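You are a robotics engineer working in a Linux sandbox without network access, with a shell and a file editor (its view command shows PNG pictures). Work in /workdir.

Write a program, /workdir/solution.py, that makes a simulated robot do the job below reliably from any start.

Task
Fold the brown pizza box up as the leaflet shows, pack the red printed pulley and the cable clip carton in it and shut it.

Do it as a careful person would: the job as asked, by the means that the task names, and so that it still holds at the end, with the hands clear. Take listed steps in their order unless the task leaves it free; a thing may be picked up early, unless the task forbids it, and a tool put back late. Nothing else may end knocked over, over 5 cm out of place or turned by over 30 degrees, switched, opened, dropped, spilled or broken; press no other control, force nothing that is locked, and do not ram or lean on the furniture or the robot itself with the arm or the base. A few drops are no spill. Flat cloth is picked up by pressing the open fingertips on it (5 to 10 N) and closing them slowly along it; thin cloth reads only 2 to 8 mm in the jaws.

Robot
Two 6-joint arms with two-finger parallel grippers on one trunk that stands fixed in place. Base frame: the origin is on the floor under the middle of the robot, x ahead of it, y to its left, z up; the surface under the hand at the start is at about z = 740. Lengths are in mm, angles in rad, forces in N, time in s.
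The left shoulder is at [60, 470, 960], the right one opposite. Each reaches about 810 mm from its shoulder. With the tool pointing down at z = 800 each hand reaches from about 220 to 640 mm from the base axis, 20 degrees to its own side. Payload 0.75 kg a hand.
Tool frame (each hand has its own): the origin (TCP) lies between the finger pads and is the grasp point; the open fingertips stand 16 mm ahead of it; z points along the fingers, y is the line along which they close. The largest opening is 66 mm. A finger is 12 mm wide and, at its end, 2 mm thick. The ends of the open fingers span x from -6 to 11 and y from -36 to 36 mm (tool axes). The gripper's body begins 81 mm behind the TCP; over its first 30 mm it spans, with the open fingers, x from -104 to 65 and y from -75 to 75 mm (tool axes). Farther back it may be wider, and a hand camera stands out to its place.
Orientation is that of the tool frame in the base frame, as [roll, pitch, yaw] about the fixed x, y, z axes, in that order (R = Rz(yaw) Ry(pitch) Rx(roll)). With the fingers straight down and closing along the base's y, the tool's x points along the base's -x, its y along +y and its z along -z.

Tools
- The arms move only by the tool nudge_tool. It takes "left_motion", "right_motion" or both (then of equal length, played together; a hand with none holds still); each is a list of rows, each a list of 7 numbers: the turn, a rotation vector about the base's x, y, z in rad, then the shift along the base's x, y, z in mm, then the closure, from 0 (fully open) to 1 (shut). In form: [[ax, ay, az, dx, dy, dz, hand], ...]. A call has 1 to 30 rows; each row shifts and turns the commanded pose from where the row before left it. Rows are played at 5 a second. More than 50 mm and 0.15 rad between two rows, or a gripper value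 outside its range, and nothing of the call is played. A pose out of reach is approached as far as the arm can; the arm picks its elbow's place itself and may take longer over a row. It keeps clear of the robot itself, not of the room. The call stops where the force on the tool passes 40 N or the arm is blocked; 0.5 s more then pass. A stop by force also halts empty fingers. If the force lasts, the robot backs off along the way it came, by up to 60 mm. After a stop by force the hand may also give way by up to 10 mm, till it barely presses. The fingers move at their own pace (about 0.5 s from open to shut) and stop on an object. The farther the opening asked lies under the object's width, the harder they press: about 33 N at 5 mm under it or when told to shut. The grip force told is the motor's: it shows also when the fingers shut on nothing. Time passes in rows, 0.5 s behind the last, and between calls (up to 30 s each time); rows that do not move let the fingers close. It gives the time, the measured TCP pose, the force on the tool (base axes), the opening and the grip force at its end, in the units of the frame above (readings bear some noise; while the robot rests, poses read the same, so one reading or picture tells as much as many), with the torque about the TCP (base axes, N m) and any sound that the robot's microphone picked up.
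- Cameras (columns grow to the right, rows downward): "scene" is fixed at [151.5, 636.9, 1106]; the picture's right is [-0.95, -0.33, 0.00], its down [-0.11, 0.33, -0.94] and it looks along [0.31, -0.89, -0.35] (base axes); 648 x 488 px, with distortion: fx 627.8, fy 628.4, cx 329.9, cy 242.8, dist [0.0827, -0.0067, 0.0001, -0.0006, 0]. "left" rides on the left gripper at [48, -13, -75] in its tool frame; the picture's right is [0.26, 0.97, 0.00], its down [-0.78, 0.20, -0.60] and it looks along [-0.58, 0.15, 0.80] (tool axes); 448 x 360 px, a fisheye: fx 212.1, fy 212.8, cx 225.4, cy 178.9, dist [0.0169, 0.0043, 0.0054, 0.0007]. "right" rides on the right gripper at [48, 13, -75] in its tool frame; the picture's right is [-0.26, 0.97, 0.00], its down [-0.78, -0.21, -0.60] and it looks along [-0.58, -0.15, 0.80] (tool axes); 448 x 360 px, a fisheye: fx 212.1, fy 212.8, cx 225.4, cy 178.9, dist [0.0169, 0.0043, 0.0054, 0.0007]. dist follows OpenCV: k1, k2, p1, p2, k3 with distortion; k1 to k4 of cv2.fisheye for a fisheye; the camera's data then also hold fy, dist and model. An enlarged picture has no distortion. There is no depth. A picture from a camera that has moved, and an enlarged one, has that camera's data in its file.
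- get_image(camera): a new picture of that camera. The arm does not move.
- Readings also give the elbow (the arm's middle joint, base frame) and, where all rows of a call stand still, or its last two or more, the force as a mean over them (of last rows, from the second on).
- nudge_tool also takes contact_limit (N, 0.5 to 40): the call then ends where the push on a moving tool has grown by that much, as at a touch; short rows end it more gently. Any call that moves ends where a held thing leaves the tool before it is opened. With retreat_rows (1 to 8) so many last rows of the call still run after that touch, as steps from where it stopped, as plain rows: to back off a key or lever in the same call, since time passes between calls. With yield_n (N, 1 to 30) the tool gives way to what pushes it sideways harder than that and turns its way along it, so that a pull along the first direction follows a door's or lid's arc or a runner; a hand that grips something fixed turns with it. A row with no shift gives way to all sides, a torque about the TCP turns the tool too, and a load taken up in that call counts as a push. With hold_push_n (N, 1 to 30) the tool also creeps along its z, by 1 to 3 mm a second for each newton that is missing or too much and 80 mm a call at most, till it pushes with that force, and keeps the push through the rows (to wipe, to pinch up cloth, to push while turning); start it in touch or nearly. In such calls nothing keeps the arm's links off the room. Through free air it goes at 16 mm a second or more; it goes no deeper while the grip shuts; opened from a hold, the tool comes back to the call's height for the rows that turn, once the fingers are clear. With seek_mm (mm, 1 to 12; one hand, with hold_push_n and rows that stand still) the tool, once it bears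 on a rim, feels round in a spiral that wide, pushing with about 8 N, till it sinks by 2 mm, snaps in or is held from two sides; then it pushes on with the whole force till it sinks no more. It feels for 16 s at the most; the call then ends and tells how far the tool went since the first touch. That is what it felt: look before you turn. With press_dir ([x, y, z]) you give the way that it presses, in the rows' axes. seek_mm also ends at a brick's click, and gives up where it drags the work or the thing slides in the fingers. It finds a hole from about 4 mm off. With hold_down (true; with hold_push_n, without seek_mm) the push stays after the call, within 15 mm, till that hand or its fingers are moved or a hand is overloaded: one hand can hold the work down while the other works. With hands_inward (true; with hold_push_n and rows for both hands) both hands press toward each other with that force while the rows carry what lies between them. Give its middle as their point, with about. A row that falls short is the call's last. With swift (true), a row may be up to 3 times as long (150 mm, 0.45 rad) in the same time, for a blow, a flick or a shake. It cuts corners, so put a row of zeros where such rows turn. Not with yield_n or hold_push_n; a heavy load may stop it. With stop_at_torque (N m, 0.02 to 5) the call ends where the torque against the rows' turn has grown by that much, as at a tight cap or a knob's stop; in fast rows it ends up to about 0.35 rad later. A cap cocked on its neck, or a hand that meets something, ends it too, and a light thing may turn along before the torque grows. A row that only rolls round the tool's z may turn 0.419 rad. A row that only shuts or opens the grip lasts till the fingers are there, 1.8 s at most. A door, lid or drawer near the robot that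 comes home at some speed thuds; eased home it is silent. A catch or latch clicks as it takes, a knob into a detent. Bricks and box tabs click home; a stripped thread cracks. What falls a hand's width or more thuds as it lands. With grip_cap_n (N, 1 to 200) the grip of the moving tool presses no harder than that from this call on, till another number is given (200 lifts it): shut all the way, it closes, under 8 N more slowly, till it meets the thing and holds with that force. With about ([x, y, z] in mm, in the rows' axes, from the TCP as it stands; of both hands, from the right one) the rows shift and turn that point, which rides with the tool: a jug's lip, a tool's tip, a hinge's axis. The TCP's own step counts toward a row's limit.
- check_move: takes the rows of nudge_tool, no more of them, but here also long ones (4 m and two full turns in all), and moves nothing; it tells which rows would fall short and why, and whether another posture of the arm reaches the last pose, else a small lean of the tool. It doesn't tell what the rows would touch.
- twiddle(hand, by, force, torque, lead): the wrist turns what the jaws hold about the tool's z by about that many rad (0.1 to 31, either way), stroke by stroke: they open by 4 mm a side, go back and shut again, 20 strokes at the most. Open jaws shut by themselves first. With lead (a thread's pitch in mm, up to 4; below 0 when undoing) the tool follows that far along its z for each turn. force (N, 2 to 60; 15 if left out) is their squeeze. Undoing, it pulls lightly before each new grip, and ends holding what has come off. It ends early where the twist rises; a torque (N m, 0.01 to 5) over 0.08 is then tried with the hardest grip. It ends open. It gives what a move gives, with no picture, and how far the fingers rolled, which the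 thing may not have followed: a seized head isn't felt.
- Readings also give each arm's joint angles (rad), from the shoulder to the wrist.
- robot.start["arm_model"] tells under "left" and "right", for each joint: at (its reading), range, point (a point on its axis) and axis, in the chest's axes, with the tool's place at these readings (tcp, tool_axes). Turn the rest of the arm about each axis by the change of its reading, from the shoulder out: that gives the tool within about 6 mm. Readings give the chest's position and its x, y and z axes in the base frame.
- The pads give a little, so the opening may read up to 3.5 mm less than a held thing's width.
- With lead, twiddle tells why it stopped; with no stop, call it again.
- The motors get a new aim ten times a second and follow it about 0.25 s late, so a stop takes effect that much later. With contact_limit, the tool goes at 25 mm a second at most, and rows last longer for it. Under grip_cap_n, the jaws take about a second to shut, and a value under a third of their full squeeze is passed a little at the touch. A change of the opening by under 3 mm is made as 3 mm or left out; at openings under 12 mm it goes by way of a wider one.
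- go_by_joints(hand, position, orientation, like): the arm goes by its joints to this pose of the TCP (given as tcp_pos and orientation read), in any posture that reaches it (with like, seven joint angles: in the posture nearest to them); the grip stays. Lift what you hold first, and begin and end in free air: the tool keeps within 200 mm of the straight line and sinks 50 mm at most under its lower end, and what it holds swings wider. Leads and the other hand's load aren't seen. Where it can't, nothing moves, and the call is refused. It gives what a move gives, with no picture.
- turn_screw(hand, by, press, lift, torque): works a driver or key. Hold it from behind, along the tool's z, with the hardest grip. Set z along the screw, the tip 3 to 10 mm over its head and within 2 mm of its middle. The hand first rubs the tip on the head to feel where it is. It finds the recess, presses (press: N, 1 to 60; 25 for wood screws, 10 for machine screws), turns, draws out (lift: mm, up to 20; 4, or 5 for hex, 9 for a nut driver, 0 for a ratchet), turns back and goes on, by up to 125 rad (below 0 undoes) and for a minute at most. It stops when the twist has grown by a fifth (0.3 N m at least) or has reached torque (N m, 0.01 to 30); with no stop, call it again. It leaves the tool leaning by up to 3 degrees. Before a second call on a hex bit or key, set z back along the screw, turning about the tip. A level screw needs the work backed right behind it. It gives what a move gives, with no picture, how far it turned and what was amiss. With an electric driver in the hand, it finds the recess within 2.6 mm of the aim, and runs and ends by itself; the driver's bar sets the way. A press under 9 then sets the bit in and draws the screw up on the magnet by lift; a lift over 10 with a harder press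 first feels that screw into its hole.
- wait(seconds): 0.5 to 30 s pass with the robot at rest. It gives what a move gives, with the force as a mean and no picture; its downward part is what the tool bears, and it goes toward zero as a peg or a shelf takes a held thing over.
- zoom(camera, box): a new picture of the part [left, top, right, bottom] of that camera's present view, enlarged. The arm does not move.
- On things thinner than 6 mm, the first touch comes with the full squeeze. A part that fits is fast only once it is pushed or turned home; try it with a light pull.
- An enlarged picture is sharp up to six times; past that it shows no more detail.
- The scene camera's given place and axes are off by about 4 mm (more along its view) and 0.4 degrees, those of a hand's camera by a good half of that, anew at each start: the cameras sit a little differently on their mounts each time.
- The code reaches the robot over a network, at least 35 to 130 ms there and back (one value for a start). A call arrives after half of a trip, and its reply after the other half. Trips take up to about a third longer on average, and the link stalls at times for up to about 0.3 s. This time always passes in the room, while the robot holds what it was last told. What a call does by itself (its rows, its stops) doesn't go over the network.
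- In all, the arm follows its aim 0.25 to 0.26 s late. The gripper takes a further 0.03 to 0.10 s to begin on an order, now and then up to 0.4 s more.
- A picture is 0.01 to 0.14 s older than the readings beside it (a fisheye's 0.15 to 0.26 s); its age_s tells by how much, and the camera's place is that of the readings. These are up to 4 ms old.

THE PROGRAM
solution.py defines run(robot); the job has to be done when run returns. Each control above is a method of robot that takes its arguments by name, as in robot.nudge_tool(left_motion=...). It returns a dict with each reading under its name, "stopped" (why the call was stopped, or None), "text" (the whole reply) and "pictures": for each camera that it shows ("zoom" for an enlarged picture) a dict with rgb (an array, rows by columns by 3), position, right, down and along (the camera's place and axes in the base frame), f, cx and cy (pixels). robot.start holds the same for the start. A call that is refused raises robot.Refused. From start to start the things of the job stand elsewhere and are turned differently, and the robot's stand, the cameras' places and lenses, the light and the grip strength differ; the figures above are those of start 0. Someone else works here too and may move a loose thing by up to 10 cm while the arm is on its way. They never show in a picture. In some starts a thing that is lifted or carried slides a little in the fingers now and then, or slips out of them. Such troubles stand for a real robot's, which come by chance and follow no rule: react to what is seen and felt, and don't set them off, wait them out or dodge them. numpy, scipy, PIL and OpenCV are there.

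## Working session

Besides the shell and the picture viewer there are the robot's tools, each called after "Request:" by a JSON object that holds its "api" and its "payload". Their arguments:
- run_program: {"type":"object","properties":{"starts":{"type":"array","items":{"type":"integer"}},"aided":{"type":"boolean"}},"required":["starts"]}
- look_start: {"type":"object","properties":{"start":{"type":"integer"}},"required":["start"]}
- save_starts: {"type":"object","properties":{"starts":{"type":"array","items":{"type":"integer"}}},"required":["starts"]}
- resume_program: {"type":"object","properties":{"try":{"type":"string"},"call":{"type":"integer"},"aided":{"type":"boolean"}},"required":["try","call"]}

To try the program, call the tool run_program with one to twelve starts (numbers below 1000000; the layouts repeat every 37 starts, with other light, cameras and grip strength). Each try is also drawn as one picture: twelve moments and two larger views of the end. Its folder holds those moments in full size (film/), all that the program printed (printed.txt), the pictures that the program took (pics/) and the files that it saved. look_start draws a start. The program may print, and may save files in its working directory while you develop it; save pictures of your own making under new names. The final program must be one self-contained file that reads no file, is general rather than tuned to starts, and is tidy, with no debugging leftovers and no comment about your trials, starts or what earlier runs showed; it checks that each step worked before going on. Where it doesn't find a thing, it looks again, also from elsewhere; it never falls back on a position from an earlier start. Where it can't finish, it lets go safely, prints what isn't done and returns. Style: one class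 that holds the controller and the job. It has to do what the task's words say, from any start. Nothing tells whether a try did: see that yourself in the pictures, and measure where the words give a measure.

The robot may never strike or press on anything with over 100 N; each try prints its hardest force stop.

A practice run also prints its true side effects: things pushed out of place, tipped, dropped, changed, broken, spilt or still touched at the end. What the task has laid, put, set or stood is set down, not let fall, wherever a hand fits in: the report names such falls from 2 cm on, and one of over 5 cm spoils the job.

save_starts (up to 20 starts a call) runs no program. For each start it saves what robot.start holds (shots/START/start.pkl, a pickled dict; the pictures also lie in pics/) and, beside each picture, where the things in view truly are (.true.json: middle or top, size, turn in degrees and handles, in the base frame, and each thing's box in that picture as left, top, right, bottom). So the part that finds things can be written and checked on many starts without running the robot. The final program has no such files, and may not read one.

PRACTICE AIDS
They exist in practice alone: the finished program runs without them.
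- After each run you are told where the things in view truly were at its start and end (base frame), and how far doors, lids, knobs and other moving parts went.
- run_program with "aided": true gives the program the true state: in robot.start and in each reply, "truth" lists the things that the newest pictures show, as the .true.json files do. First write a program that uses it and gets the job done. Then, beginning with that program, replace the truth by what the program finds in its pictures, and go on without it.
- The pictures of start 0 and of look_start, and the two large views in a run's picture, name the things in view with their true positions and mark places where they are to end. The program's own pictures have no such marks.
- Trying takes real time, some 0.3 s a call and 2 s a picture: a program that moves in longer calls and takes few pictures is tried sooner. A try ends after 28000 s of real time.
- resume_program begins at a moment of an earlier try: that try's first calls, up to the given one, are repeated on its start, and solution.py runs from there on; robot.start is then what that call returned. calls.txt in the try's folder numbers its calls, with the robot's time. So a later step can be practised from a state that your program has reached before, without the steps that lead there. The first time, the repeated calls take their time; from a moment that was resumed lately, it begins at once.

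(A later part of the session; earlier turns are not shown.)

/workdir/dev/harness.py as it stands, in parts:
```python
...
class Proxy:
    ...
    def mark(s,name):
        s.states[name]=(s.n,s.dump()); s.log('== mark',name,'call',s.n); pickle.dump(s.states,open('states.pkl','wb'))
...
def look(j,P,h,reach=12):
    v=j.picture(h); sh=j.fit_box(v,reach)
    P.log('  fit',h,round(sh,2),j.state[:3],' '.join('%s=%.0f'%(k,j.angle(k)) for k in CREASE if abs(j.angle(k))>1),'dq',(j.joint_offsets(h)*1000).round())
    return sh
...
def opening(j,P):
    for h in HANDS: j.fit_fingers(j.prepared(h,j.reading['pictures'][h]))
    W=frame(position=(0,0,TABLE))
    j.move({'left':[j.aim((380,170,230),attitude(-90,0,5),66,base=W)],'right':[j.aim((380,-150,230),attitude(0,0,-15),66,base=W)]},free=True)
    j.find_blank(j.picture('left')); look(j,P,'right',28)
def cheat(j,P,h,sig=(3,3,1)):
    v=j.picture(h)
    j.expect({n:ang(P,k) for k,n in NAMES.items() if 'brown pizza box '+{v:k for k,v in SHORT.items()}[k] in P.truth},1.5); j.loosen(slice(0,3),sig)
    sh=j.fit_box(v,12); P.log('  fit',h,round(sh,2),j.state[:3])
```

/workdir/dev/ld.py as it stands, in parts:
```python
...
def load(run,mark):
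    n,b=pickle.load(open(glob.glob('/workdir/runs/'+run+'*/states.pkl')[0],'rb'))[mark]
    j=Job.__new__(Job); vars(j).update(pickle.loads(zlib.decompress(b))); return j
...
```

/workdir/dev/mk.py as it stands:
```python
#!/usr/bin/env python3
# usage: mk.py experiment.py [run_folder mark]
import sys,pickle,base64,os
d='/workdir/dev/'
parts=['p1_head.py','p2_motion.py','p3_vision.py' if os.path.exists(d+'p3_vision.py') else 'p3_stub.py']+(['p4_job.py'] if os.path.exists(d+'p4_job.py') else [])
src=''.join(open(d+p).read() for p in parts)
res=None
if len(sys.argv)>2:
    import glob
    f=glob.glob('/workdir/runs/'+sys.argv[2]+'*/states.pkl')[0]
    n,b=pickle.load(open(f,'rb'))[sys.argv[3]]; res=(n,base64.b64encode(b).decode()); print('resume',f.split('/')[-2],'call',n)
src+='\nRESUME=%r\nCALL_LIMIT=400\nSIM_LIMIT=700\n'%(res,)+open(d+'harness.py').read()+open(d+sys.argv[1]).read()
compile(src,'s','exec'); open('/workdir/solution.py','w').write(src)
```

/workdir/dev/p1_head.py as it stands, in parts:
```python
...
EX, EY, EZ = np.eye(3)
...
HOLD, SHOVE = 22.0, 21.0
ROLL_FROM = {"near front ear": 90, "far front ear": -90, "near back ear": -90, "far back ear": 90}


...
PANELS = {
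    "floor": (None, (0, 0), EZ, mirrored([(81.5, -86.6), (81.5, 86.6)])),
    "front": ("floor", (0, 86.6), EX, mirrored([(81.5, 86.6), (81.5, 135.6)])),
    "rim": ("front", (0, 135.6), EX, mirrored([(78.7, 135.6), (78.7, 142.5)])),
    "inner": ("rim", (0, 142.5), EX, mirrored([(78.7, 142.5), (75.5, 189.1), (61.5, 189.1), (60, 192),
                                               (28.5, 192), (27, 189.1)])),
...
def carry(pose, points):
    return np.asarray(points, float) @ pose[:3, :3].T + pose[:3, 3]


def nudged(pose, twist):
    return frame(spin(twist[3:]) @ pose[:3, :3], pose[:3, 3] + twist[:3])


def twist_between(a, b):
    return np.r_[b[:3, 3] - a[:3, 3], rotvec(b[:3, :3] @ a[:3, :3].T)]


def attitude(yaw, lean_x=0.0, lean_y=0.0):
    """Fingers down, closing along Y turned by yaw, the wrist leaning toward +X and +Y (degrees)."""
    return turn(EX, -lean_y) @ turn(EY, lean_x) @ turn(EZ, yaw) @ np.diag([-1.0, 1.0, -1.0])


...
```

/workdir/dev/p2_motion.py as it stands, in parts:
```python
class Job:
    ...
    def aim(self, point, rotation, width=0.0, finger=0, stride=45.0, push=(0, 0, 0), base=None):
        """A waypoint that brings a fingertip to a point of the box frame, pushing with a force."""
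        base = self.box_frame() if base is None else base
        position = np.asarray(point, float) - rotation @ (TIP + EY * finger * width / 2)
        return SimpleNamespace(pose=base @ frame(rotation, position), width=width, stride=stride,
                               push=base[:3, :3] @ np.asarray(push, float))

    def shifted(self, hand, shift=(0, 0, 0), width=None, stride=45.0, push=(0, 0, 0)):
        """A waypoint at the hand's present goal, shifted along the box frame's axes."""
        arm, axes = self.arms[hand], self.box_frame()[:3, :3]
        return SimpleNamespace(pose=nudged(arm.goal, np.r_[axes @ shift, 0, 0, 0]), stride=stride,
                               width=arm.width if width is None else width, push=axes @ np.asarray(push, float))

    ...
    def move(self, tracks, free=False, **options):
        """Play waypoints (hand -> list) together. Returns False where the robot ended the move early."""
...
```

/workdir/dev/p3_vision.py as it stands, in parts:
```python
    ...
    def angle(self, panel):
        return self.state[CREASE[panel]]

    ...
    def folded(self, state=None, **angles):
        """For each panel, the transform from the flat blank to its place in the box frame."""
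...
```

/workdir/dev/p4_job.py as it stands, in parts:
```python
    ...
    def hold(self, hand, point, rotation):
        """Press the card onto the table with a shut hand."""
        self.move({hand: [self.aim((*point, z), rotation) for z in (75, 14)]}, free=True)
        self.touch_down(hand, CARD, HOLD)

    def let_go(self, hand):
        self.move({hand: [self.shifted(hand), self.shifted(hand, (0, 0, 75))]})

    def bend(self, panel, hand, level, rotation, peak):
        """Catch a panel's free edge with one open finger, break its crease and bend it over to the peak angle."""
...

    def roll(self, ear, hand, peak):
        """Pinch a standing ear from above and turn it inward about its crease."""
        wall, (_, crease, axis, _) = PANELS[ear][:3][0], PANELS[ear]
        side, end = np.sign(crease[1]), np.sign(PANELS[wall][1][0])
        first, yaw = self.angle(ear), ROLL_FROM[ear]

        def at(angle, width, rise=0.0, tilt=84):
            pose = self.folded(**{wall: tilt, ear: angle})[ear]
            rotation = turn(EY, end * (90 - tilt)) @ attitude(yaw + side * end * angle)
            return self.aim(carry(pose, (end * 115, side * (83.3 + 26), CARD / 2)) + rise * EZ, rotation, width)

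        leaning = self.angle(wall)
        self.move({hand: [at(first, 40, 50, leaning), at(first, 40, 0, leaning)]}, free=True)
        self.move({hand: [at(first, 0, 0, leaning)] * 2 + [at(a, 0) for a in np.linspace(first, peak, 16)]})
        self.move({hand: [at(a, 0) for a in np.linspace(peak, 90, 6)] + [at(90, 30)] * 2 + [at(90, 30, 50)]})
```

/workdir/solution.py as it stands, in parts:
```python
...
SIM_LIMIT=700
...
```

```bash
cd /workdir/dev; python3 - <<'EOF'
s=open('p4_job.py').read()
s=s[:s.index('    def roll(')]+'''    def behind(self, panel, point, angle, rotation, depth=0.0, force=0.0, **others):
        """A waypoint at which the shut fingers, reaching this deep behind a panel, hold it at an angle."""
        pose = self.folded(**{panel: angle}, **others)[panel]
        normal = pose[:3, 2]
        corners = [(x, y, -back) for back in (0, depth) for x in (-5 - 0.385 * back, 5 + 0.21 * back)
                   for y in (-1.2 - 0.46 * back, 1.2 + 0.46 * back)]
        return self.aim(carry(pose, (*point, -(corners @ rotation.T @ normal).max())), rotation, push=force * normal)

    def sweep_ear(self, ear, hand, rotation, peak):
        """Push a standing ear inward about its crease."""
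        point = np.sign(PANELS[ear][3][0]) * (111, 126)
        start = self.behind(ear, point, self.angle(ear) - 18, rotation, 15)
        self.move({hand: [raised(start, 50), start]}, free=True)
        angles = np.linspace(self.angle(ear) - 10, peak, 14)
        self.move({hand: [self.behind(ear, point, angle, rotation, 15, 1) for angle in angles]})
        self.move({hand: [self.behind(ear, point, peak - 30, rotation, 15), self.shifted(hand, 50 * EZ)]})
'''
open('p4_job.py','w').write(s)
s=open('p1_head.py').read()
s=s.replace('''ROLL_FROM = {"near front ear": 90, "far front ear": -90, "near back ear": -90, "far back ear": 90}
''','')
s=s.replace('''def twist_between(''','''def raised(waypoint, height):
    return SimpleNamespace(**{**vars(waypoint), "pose": nudged(waypoint.pose, np.r_[height * EZ, 0, 0, 0])})


def twist_between(''')
open('p1_head.py','w').write(s)
EOF
cat > e10.py <<'EOF'
CALL_LIMIT=150; SIM_LIMIT=260
def experiment(j,P):
    opening(j,P)
    B=attitude(-90,0,-40)
    j.move({'right':[j.aim((5,-20,70),B,66)],'left':[j.aim((100,50,90),attitude(-82,8,28),66,1)]},free=True)
    look(j,P,'left'); look(j,P,'right')
    j.hold('right',(-15,10),B)
    j.bend('far wall','left',25,attitude(-82,8,28),142)
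    j.let_go('right')
    cheat(j,P,'left')
    j.hold('right',(15,10),B)
    j.bend('near wall','left',25,attitude(-98,-8,18),142)
    j.move({'left':[j.aim((0,70,130),attitude(-90,0,15),0)]},free=True)
    cheat(j,P,'left')
    P.mark('walls')
    for ear in ('near front ear','far front ear'):
        j.sweep_ear(ear,'left',attitude(-90,0,22),155)
        j.move({'left':[j.aim((0,70,130),attitude(-90,0,15),66)]},free=True)
        cheat(j,P,'left')
    P.mark('ears')
EOF
./mk.py e10.py
```

```text
(no output)
```

Request:
{"api": "run_program", "payload": {"starts": [2], "aided": true}}

```text
start 2: the program ran to its end; ended at 65 s after 51 calls; force stops 2, the hardest at 41 N; side effects: order box is still touched; picture: runs/025_start2/film.png
truly, at the start (base frame, mm): brown pizza box middle [416.0, 74.0, 741.0], turned -180.0 degrees; red printed pulley middle [619.0, -61.0, 748.0], turned 167.0 degrees; brown pizza box inside top [416.0, 72.0, 743.0], turned -180.0 degrees; cable clip carton middle [584.0, 223.0, 748.0], turned 111.0 degrees; purple bed glue middle [287.0, -635.0, 787.0], turned -90.0 degrees; bed cleaner bottle middle [350.0, -590.0, 789.0], turned -90.0 degrees; red oil bottle middle [287.0, -700.0, 784.0], turned -90.0 degrees; orange dusting brush middle [287.0, -765.0, 782.0], turned -90.0 degrees; brown pizza box inner wall middle [415.0, 240.0, 741.0], turned to 0.0 degrees (shut 90.0, open 0.0); brown pizza box wall top middle [415.0, 213.0, 741.0], turned to -0.0 degrees (shut 90.0, open 0.0); brown pizza box front wall middle [415.0, 185.0, 741.0], turned to -0.0 degrees (shut 90.0, open 0.0); red scrap tray middle [505.0, 395.0, 754.0], turned -90.0 degrees; brown pizza box left front ear middle [521.0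, 187.0, 741.0], turned to -0.0 degrees (shut 90.0, open 0.0); brown pizza box right front ear middle [309.0, 186.0, 741.0], turned to -0.0 degrees (shut 90.0, open 0.0); teal caddy middle [495.0, -491.0, 757.0], turned -90.0 degrees; white carrying handle middle [325.0, -445.0, 790.0], turned 0.0 degrees
truly, at the end (base frame, mm): brown pizza box middle [433.0, 84.0, 741.0], turned -180.0 degrees; red printed pulley middle [619.0, -61.0, 748.0], turned 167.0 degrees; brown pizza box inside top [433.0, 82.0, 743.0], turned -180.0 degrees; cable clip carton middle [584.0, 223.0, 748.0], turned 111.0 degrees; brown pizza box right side middle [332.0, 83.0, 756.0], turned to 36.3 degrees (shut 90.0, open 0.0); brown pizza box front wall middle [433.0, 195.0, 742.0], turned to 0.4 degrees (shut 90.0, open 0.0); brown pizza box right front ear middle [331.0, 196.0, 756.0], turned to 0.4 degrees (shut 90.0, open 0.0); brown pizza box back wall middle [434.0, -27.0, 741.0], turned to 0.0 degrees (shut 90.0, open 0.0); brown pizza box right back ear middle [333.0, -27.0, 756.0], turned to 0.7 degrees (shut 90.0, open 0.0); brown pizza box wall top middle [432.0, 223.0, 742.0], turned to 1.2 degrees (shut 90.0, open 0.0); brown pizza box left side middle [539.0, 84.0, 745.0], turned to 8.3 degrees (shut 90.0, open 0.0); brown pizza box inner wall middle [432.0, 251.0, 743.0], turned to -0.0 degrees (shut 90.0, open 0.0); brown pizza box left front ear middle [538.0, 197.0, 745.0], turned to -0.5 degrees (shut 90.0, open 0.0); brown pizza box left back ear middle [539.0, -26.0, 745.0], turned to 0.0 degrees (shut 90.0, open 0.0); brown pizza box lid middle [434.0, -133.0, 741.0], turned to -0.0 degrees (shut 90.0, open 0.0); brown pizza box right lid wing middle [338.0, -137.0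, 742.0], turned to 0.0 degrees (shut 90.0, open 0.0)
truly, parts that move: brown pizza box inner wall turns from 90 (shut) to 0 (open) degrees: 0 at the start, 0 to 0 on the way, -0 at the end; brown pizza box wall top turns from 90 (shut) to 0 (open) degrees: -0 at the start, -0 to 1.4 on the way, 1.2 at the end; brown pizza box front wall turns from 90 (shut) to 0 (open) degrees: -0 at the start, -0 to 0.4 on the way, 0.4 at the end; brown pizza box left front ear turns from 90 (shut) to 0 (open) degrees: -0 at the start, -0.5 to -0 on the way, -0.5 at the end; brown pizza box right front ear turns from 90 (shut) to 0 (open) degrees: -0 at the start, -0 to 0.4 on the way, 0.4 at the end; brown pizza box lid turns from 90 (shut) to 0 (open) degrees: 0 at the start, -0.1 to 0.1 on the way, -0 at the end; brown pizza box right lid wing turns from 90 (shut) to 0 (open) degrees: 0 at the start, 0 to 0 on the way, 0 at the end; brown pizza box lid flap turns from 90 (shut) to 0 (open) degrees: 0 at the start, 0 to 0 on the way, 0 at the end
```

```bash
cd /workdir; W=170 ./lgs 025 70 | grep -v " pic " | sed 's/ w[0-9]* / /g'
```

```text
/workdir/runs/025_start2
#1 3s L tip[379.2 170.3 226.6] lag[-0.4 0.3 -3.4] F[-3.4 3 -0.8] R tip[379.8 -149.8 226.3] lag[-0.2 0.5 -3.6] F[-3.5 -3 -1.1] box[416 74 741] 0 
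 fit right 1.0 [415 69.6 0.3] dq [4 3 -1 -46 30 36.]
#4 7s L tip[68 50.5 93.8] lag[0.4 2.4 -2.4] F[-5.1 3.3 0.9] R tip[4.1 -26.2 65.5] lag[-0.6 -5.9 -4.1] F[-3.2 -3.6 1.8] box[416 74 741] 0 
 fit left 0.99 [415.4 69.4 0.1] dq [4 0 -5 9 -6 -47.]
 fit right 0.99 [415.1 69.7 0.1] dq [1 3 1 -44 31 37.]
#7 9s R tip[-16.2 8.6 12.8] lag[-1.1 -1.3 -1.1] F[-3.9 -3.9 2] box[416 74 741] 0 
#8 10s R tip[-13.2 11.9 6.2] lag[1.8 1.8 3.4] F[-8.6 -11.1 32.1] box[417 76 741] 0 
#9 11s R tip[-13.1 11.8 6.3] lag[0 -0 0.1] F[-7.4 -9.8 27.9] box[417 76 741] 0 
#10 13s L tip[102.7 23.1 18.1] lag[-3.3 -0 -2.1] F[1 0.4 1.6] box[417 76 741] 0 
#12 14s L tip[100 22.9 11.6] lag[-3 -0.3 -2.6] F[-3.5 1.8 1.6] box[417 76 741] 0 
#13 15s L tip[103.3 22.3 9.4] lag[0.1 -0.7 2.9] F[-8.5 5.8 11.3] box[417 76 741] 0 
#14 16s L tip[104.4 21.7 12.2] lag[1.1 -0.7 2.8] F[-6 3.2 0.7] box[417 76 741] 0 
#15 17s L tip[97.7 22.9 9.3] lag[-0.5 -0.2 -3.1] F[23.3 0.4 -0.9] R tip[-14.5 10.9 6.3] lag[0.4 -0.6 0.2] F[-17.8 -5.6 29.6] box[417 76 741] 0 
#16 18s L tip[96.8 23.2 17.4] lag[-1.3 0.1 -2.8] F[22.7 0.8 -2.5] box[417 76 741] 0 fS=9.6
#17 20s L tip[95.3 23.1 25.4] lag[-2 0 -3.] F[22.1 0.3 -2.2] box[417 76 741] 0 fS=19.1
#18 21s L tip[92.1 23 33.7] lag[-3.4 -0.2 -3.3] F[18.3 3.1 -0.5] box[417 76 741] 0 fS=29.6
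#19 23s L tip[53.1 -9.8 35.8] lag[-39.2 -33.3 -8.1] F[0.9 0.9 1.2] box[421 75 741] 0 fS=8.9 !! stopped in row 3 (right hand): the force on the tool passed its limit a
#20 25s L tip[17.6 17.3 32.7] lag[-3.3 -6 -0.1] F[5.6 -3.4 -2.3] R tip[-64.7 42.3 7.5] lag[-48.4 30.8 1.4] F[-1.5 -3.8 3.1] box[412 83 741] 1 fS=8.9
#21 26s L tip[49.7 21.6 80.6] lag[3.6 -1.5 2.8] F[0.7 -0.3 -2.4] box[412 83 741] 1 fS=8.9
#22 27s R tip[-50.7 62.3 117.4] lag[-34.9 50.2 35.4] F[0.9 1.6 -2.7] box[412 83 741] 1 fS=8.9
 fit left 0.99 [412.9 74.2 0.7]
#24 29s R tip[-18.9 59.7 58.2] lag[-33.1 49.1 43.2] F[-3.2 -4.4 1.8] box[412 83 741] 1 fS=8.9
#25 31s R tip[2.4 18.3 6.4] lag[-12.4 8.2 4.6] F[6.1 4.9 18.3] box[412 83 741] 1 fS=8.9
#26 31s R tip[-0.3 16 6.8] lag[-2.8 -2.2 0.5] F[8.4 4.5 11.6] box[410 81 741] 1 fS=8.9
#27 33s L tip[-105 15 32.] lag[0.7 -6.7 12.1] F[0.1 -1.1 2] box[409 81 741] 1 fS=8.9
#29 34s L tip[-101.9 20.5 17] lag[1.1 -1.5 3.2] F[0.7 -1.1 3.5] box[409 81 741] 1 fS=8.9
#30 35s L tip[-102.4 21.5 8.6] lag[0.7 -0.5 2.6] F[-2.6 3 18.3] box[409 81 741] 1 fS=8.9
#31 36s L tip[-103.2 22.8 8.2] lag[-0.7 1.2 -0.4] F[-1.1 1.3 -1.4] box[409 81 741] 1 fS=8.9
#32 38s L tip[-88.8 28.3 8.1] lag[9.3 6.2 -0.1] F[-18.7 2.9 0.9] R tip[-10 21.6 6.8] lag[-15.1 6.3 0.7] F[5.2 -12.8 21.5] box[417 82 741] 0 nS=1.5 fS=9.0 nBE=0.6
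#33 39s L tip[-79.9 34.1 12.7] lag[18.1 11.8 -2.5] F[-13.8 -0.5 -6.4] box[425 84 741] -2 nS=6.6 fS=9.0 nBE=0.7
#34 41s L tip[-75.4 35.7 22.5] lag[22 13.5 -3] F[-12.5 -0.2 -5.3] box[427 85 741] -2 nS=18.6 fS=9.0 nBE=0.7
#35 42s L tip[-68.5 35.5 37.5] lag[26.9 13.4 2.7] F[-11.4 1.2 -1.4] box[427 85 741] -2 nS=37.4 fS=9.0 nBE=0.7
#36 43s L tip[-59.7 38 42.9] lag[33.1 15.9 5.3] F[-8 -1.1 -0.8] box[427 85 741] -2 nS=52.4 fS=9.0 nBE=0.7
#37 44s L tip[-51.8 38.3 46.6] lag[38.4 16.3 7.2] F[-6.4 -0.4 -1.2] box[427 85 741] -2 nS=62.6 fS=9.0 nBE=0.7
#38 47s L tip[-28.1 21 28.2] lag[-7 -1.2 -4.1] F[-10.1 5.8 5.2] R tip[-19.1 24.7 6.5] lag[-24.1 9.3 0.4] F[2.2 3.5 12.4] box[434 80 741] -2 nS=81.7 fS=9.0 nBE=0.7
#39 48s L tip[-43.5 22.2 75] lag[2.3 0.1 -2.4] F[4.2 -3.3 -2.9] box[434 80 741] -2 nS=39.4 fS=9.0 nBE=0.7
#40 49s L tip[2.3 69.2 125.3] lag[2.3 -0.8 -4.7] F[-0.2 0 -1.7] box[434 80 741] -2 nS=39.4 fS=9.0 nBE=0.7
 fit left 0.0 [409.7 76.9 0.7]
== mark walls call 41
#42 51s L tip[-122.8 118.3 3.2] lag[0.5 -0.3 6.6] F[-1 1.2 1.9] box[434 80 741] -2 nS=39.4 fS=9.0 nBE=0.7
#43 54s L tip[-94.5 44.2 34.6] lag[-3 -1.5 -1.3] F[-3.1 3.6 1.4] box[434 80 741] -2 nS=36.5 fS=9.0 nBE=0.7
#44 55s L tip[-93.7 42.6 84.2] lag[-2.3 -3.1 -1.6] F[-0.1 -0.8 -2.8] box[434 80 741] -2 nS=36.3 fS=9.0 nBE=0.7
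#45 56s L tip[-2.6 67.4 126.7] lag[-2.3 -2.4 -3.3] F[-3.9 3.5 0.1] box[434 80 741] -2 nS=36.3 fS=9.0 nBE=0.7
 fit left 0.44 [409.7 76.9 0.7]
#47 59s L tip[119 113.5 4.2] lag[3.5 -4.4 28.2] F[-1 1.2 5] box[435 78 741] -3 nS=36.3 fS=5.2 nBE=0.7 WT=1.4 !! stopped in row 6 (left hand): the force on the tool pas
#48 62s L tip[107.4 46.5 18.4] lag[-0.3 1.2 -6.9] F[-5.8 2.8 2.5] box[433 84 741] 0 nS=36.3 fS=8.3 fFE=-0.5 nBE=0.7 WT=1.2
#49 63s L tip[108 47.2 63.8] lag[0.5 1.7 -11.5] F[0.3 -0.2 -2] box[433 84 741] 0 nS=36.3 fS=8.3 fFE=-0.5 nBE=0.7 WT=1.2
#50 64s L tip[3.4 69 126.4] lag[3.4 -1.1 -3.6] F[4.7 -3.7 -0.5] box[433 84 741] 0 nS=36.3 fS=8.3 fFE=-0.5 nBE=0.7 WT=1.2
 fit left 0.89 [425.2 81.9 -0.3]
== mark ears call 51
06:21:08
```

```bash
cd /workdir; python3 - <<'EOF'
import pickle,numpy as np
np.set_printoptions(precision=1,suppress=True)
R=pickle.load(open('runs/025_start2/raw.pkl','rb'))
for n,r,c in R:
    if n in (18,19):
        print(n,r['stopped'],[k for k in r]); print(r['text'][:1500] if n==19 else ''); print({h:v[:3,3] for h,v in c.items()})
EOF
```

```text
18 None ['stopped', 'text', 't', 'left_tcp_pos', 'left_orientation', 'left_force', 'left_ft_torque', 'left_gripper_width', 'left_grasp_force', 'left_joint angles', 'left_elbow', 'right_tcp_pos', 'right_orientation', 'right_force', 'right_ft_torque', 'right_gripper_width', 'right_grasp_force', 'right_joint angles', 'right_elbow', "left joints allow a turn about the tool's z of", 'chest position', 'chest axes', 'truth']

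{'left': array([458.7,  49.4, 793.1]), 'right': array([455.5,  26.2, 724.9])}
19 stopped in row 3 (right hand): the force on the tool passed its limit at 41 N (the readings are from after the stop) (hand on the other arm); the commanded pose is now the measured one ['stopped', 'text', 't', 'left_tcp_pos', 'left_orientation', 'left_force', 'left_ft_torque', 'left_gripper_width', 'left_grasp_force', 'left_joint angles', 'left_elbow', 'right_tcp_pos', 'right_orientation', 'right_force', 'right_ft_torque', 'right_gripper_width', 'right_grasp_force', 'right_joint angles', 'right_elbow', "left joints allow a turn about the tool's z of", 'chest position', 'chest axes', 'stops so far', 'stopped in row 3 (right hand)', 'truth']
t: 22.7
left_tcp_pos: [474.7, 68.3, 789.3]
left_orientation: [-2.871, 0.433, 1.693]
left_force: [0.9, 0.9, 1.2]
left_ft_torque: [-0.05, 0.07, -0.02]
left_gripper_width: 65.6
left_grasp_force: 0.1
left_joint angles: [0.602, 0.962, 0.0, 1.014, 0.553, 1.15, -1.134]
left_elbow: [291.1, 311.0, 1082.9]
right_tcp_pos: [413.0, 71.1, 763.5]
right_orientation: [3.091, -0.728, 1.592]
right_force: [-1.3, 0.0, -0.4]
right_ft_torque: [0.09, -0.11, -0.05]
right_gripper_width: 0.0
right_grasp_force: 0.0
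right_joint angles: [0.867, 0.988, 0.0, 1.157, 0.874, 0.552, 1.777]
right_elbow: [243.0, -253.9, 1075.1]
left joints allow a turn about the tool's z of: [1.92, -4.189]
chest position: [-0.3, -0.2, 959.8]
chest axes: [[1.0, 0.0, 0.0], [0.0, 1.0, 0.0], [0.0, 0.0, 1.0]]
stops so far: 1, the hardest at 41 N
stopped in row 3 (right hand): the force on the tool passed its limit at 41 N (the readings are from after the stop) (hand on the other arm); the commanded pose is now the measured one
{'left': array([456.3,  49.6, 800.2]), 'right': array([455.5,  26.2, 724.9])}
```

```bash
cd /workdir; ls -la dev; cat dev/p1_head.py
```

```text
total 136
drwxr-xr-x 2 agent agent  4096 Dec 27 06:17 .
drwxr-xr-x 7 agent agent  4096 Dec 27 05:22 ..
-rw-r--r-- 1 agent agent   766 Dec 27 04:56 an1.py
-rw-r--r-- 1 agent agent   697 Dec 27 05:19 an2.py
-rw-r--r-- 1 agent agent  2441 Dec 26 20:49 base0.py
-rw-r--r-- 1 agent agent  3385 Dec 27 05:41 col.py
-rw-r--r-- 1 agent agent   656 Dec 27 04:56 e1.py
-rw-r--r-- 1 agent agent   804 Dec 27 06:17 e10.py
-rw-r--r-- 1 agent agent  1514 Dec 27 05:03 e2.py
-rw-r--r-- 1 agent agent   994 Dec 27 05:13 e3.py
-rw-r--r-- 1 agent agent  1670 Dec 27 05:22 e4.py
-rw-r--r-- 1 agent agent  1139 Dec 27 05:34 e5.py
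-rw-r--r-- 1 agent agent  2863 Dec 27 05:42 e6.py
-rw-r--r-- 1 agent agent  2145 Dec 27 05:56 e7.py
-rw-r--r-- 1 agent agent  1151 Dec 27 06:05 e8.py
-rw-r--r-- 1 agent agent  1063 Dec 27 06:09 e9.py
-rw-r--r-- 1 agent agent  4608 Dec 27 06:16 harness.py
-rw-r--r-- 1 agent agent   981 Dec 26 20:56 kin0.py
-rw-r--r-- 1 agent agent   699 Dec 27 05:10 ld.py
-rwxr-xr-x 1 agent agent   743 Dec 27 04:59 mk.py
-rw-r--r-- 1 agent agent  6227 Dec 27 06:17 p1_head.py
-rw-r--r-- 1 agent agent  9302 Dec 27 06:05 p2_motion.py
-rw-r--r-- 1 agent agent 11509 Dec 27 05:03 p3_vision.py
-rw-r--r-- 1 agent agent  3966 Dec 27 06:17 p4_job.py
-rw-r--r-- 1 agent agent   959 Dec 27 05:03 t1.py
-rw-r--r-- 1 agent agent   446 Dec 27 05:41 t2.py
-rw-r--r-- 1 agent agent   757 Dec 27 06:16 t3.py
-rw-r--r-- 1 agent agent  3146 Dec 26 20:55 vis0.py
"""Fold the pizza box as its leaflet shows, pack the pulley and the carton, and shut it.

Lengths are in mm, forces in N. The box frame has its origin under the middle of the box's floor,
X toward the far side wall and Y toward the front wall.
"""
from types import SimpleNamespace

import cv2
import numpy as np
from scipy.spatial.transform import Rotation

HANDS = ("left", "right")
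OTHER = {"left": "right", "right": "left"}
TABLE = 740.0
CARD = 2.6
EX, EY, EZ = np.eye(3)

# The arms: joints in use, their dead band from friction (rad) and their stiffness (N mm / rad).
JOINTS = [0, 1, 3, 4, 5, 6]
DEAD_BAND = np.array([3.0, 11.5, 7.0, 3.0, 4.0, 2.0]) * 1e-3
STIFFNESS = np.array([65.0, 240.0, 380.0, 50.0, 120.0, 40.0]) * 1e3
SPAN = 66.0
TIP = np.array([4.0, 0.0, 16.0])
HOLD, SHOVE = 22.0, 21.0


def mirrored(half):
    return half + [(-x, y) for x, y in reversed(half)]


# The blank lying flat: panel -> parent, a point of its crease, the axis that folds it up, its outline.
PANELS = {
    "floor": (None, (0, 0), EZ, mirrored([(81.5, -86.6), (81.5, 86.6)])),
    "front": ("floor", (0, 86.6), EX, mirrored([(81.5, 86.6), (81.5, 135.6)])),
    "rim": ("front", (0, 135.6), EX, mirrored([(78.7, 135.6), (78.7, 142.5)])),
    "inner": ("rim", (0, 142.5), EX, mirrored([(78.7, 142.5), (75.5, 189.1), (61.5, 189.1), (60, 192),
                                               (28.5, 192), (27, 189.1)])),
    "back": ("floor", (0, -86.6), -EX, mirrored([(81.5, -135.7), (81.5, -86.6)])),
    "lid": ("back", (0, -135.7), -EX, mirrored([(77.4, -298.7), (77.4, -135.7)])),
    "flap": ("lid", (0, -298.7), -EX, mirrored([(60.5, -339), (72, -298.7)])),
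}
SIDES = {"near": -1, "far": 1}
for _side, _sign in SIDES.items():
    for _part, _parent, _crease, _axis, _outline in (
        ("wall", "floor", (81.5, 0), -_sign * EY, [(81.5, -83.3), (130.5, -83.3), (130.5, 83.3), (81.5, 83.3)]),
        ("front ear", _side + " wall", (0, 83.3), EX,
         [(84.5, 83.3), (128.5, 83.3), (128.5, 122.3), (118, 142.6), (84.5, 142.6)]),
        ("back ear", _side + " wall", (0, -83.3), -EX,
         [(84.5, -140.3), (118.5, -140.3), (128.5, -120.5), (128.5, -83.3), (84.5, -83.3)]),
        ("wing", "lid", (77.4, 0), -_sign * EY,
         [(77.4, -290.9), (118, -276.4), (118, -187.4), (110, -171), (100, -156), (89, -146.5), (77.4, -141.8)]),
    ):
        PANELS[f"{_side} {_part}"] = (_parent, (_sign * _crease[0], _crease[1]), _axis,
                                      [(_sign * x, y) for x, y in _outline][::_sign])

# The estimate: the box's x, y and yaw, each crease's angle, and for each hand the offsets of its joints
# and of its camera on the mount. The last six numbers take up the play of the arm in a single picture.
CREASE = {name: 2 + index for index, name in enumerate(PANELS) if index}
OFFSETS = {"left": slice(17, 23), "right": slice(29, 35)}
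MOUNT = {"left": slice(23, 29), "right": slice(35, 41)}
PLAY = slice(41, 47)


class Trouble(Exception):
    """A step that can't be finished."""


def unit(v):
    v = np.asarray(v, float)
    return v / np.linalg.norm(v)


def spin(vector):
    return cv2.Rodrigues(np.asarray(vector, float))[0]


def turn(axis, degrees):
    return spin(np.asarray(axis, float) * np.radians(degrees))


def rotvec(matrix):
    return Rotation.from_matrix(matrix).as_rotvec()


def frame(rotation=np.eye(3), position=(0, 0, 0)):
    pose = np.eye(4)
    pose[:3, :3], pose[:3, 3] = rotation, position
    return pose


def carry(pose, points):
    return np.asarray(points, float) @ pose[:3, :3].T + pose[:3, 3]


def nudged(pose, twist):
    return frame(spin(twist[3:]) @ pose[:3, :3], pose[:3, 3] + twist[:3])


def raised(waypoint, height):
    return SimpleNamespace(**{**vars(waypoint), "pose": nudged(waypoint.pose, np.r_[height * EZ, 0, 0, 0])})


def twist_between(a, b):
    return np.r_[b[:3, 3] - a[:3, 3], rotvec(b[:3, :3] @ a[:3, :3].T)]


def attitude(yaw, lean_x=0.0, lean_y=0.0):
    """Fingers down, closing along Y turned by yaw, the wrist leaning toward +X and +Y (degrees)."""
    return turn(EX, -lean_y) @ turn(EY, lean_x) @ turn(EZ, yaw) @ np.diag([-1.0, 1.0, -1.0])


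def project(lens, points):
    """Pixels of points given in the axes of a fisheye camera."""
    radius = np.hypot(points[..., 0], points[..., 1]) + 1e-9
    angle = np.arctan2(radius, points[..., 2])
    bent = angle * np.polyval([*lens["dist"][3::-1], 1], angle ** 2) / radius
    return points[..., :2] * bent[..., None] * (lens["f"], lens["fy"]) + (lens["cx"], lens["cy"])


def sample(image, pixels):
    pixels = np.clip(pixels, -9, 2000).astype(np.float32)
    return cv2.remap(image, pixels[..., 0], pixels[..., 1], cv2.INTER_LINEAR)


def strongest_step(image, usable, pixels, normals, reach, least, most=np.inf):
    """Along each normal, how far off the image drops most steeply, and whether that is a clear edge."""
    offsets = np.arange(-reach - 2, reach + 2.01, 0.5)
    line = pixels[:, None] + normals[:, None] * offsets[:, None]
    values, valid = sample(image, line), sample(usable, line) > 0.99
    drop = (values[:, :-6] - values[:, 6:]) * (valid[:, :-6] & valid[:, 3:-3] & valid[:, 6:])
    drop[drop > most] = 0
    nearness = 1 - 0.3 * (offsets[4:-4] / reach) ** 2
    best, row = (drop[:, 1:-1] * nearness).argmax(1) + 1, np.arange(len(pixels))
    before, peak, after = drop[row, best - 1], drop[row, best], drop[row, best + 1]
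    fine = np.clip(0.25 * (before - after) / np.minimum(before - 2 * peak + after, -1e-6), -0.5, 0.5)
    return offsets[best + 3] + fine, (peak > least) & (before > 0) & (after > 0)


def along_outline(outline, step):
    """Points along a counter-clockwise outline, with their tangents and outward normals."""
    outline, found = np.array(outline, float), []
    for a, b in zip(outline, np.roll(outline, -1, 0)):
        length = np.linalg.norm(b - a)
        if length > 8:
            count, (tx, ty) = max(1, int(length / step)), (b - a) / length
            for share in (np.arange(count) + 0.5) / count:
                found.append([[*(a + (b - a) * share), CARD / 2], [tx, ty, 0], [ty, -tx, 0]])
    return np.array(found).reshape(-1, 3, 3)


EDGES = {name: along_outline(panel[3], 6) for name, panel in PANELS.items()}
```

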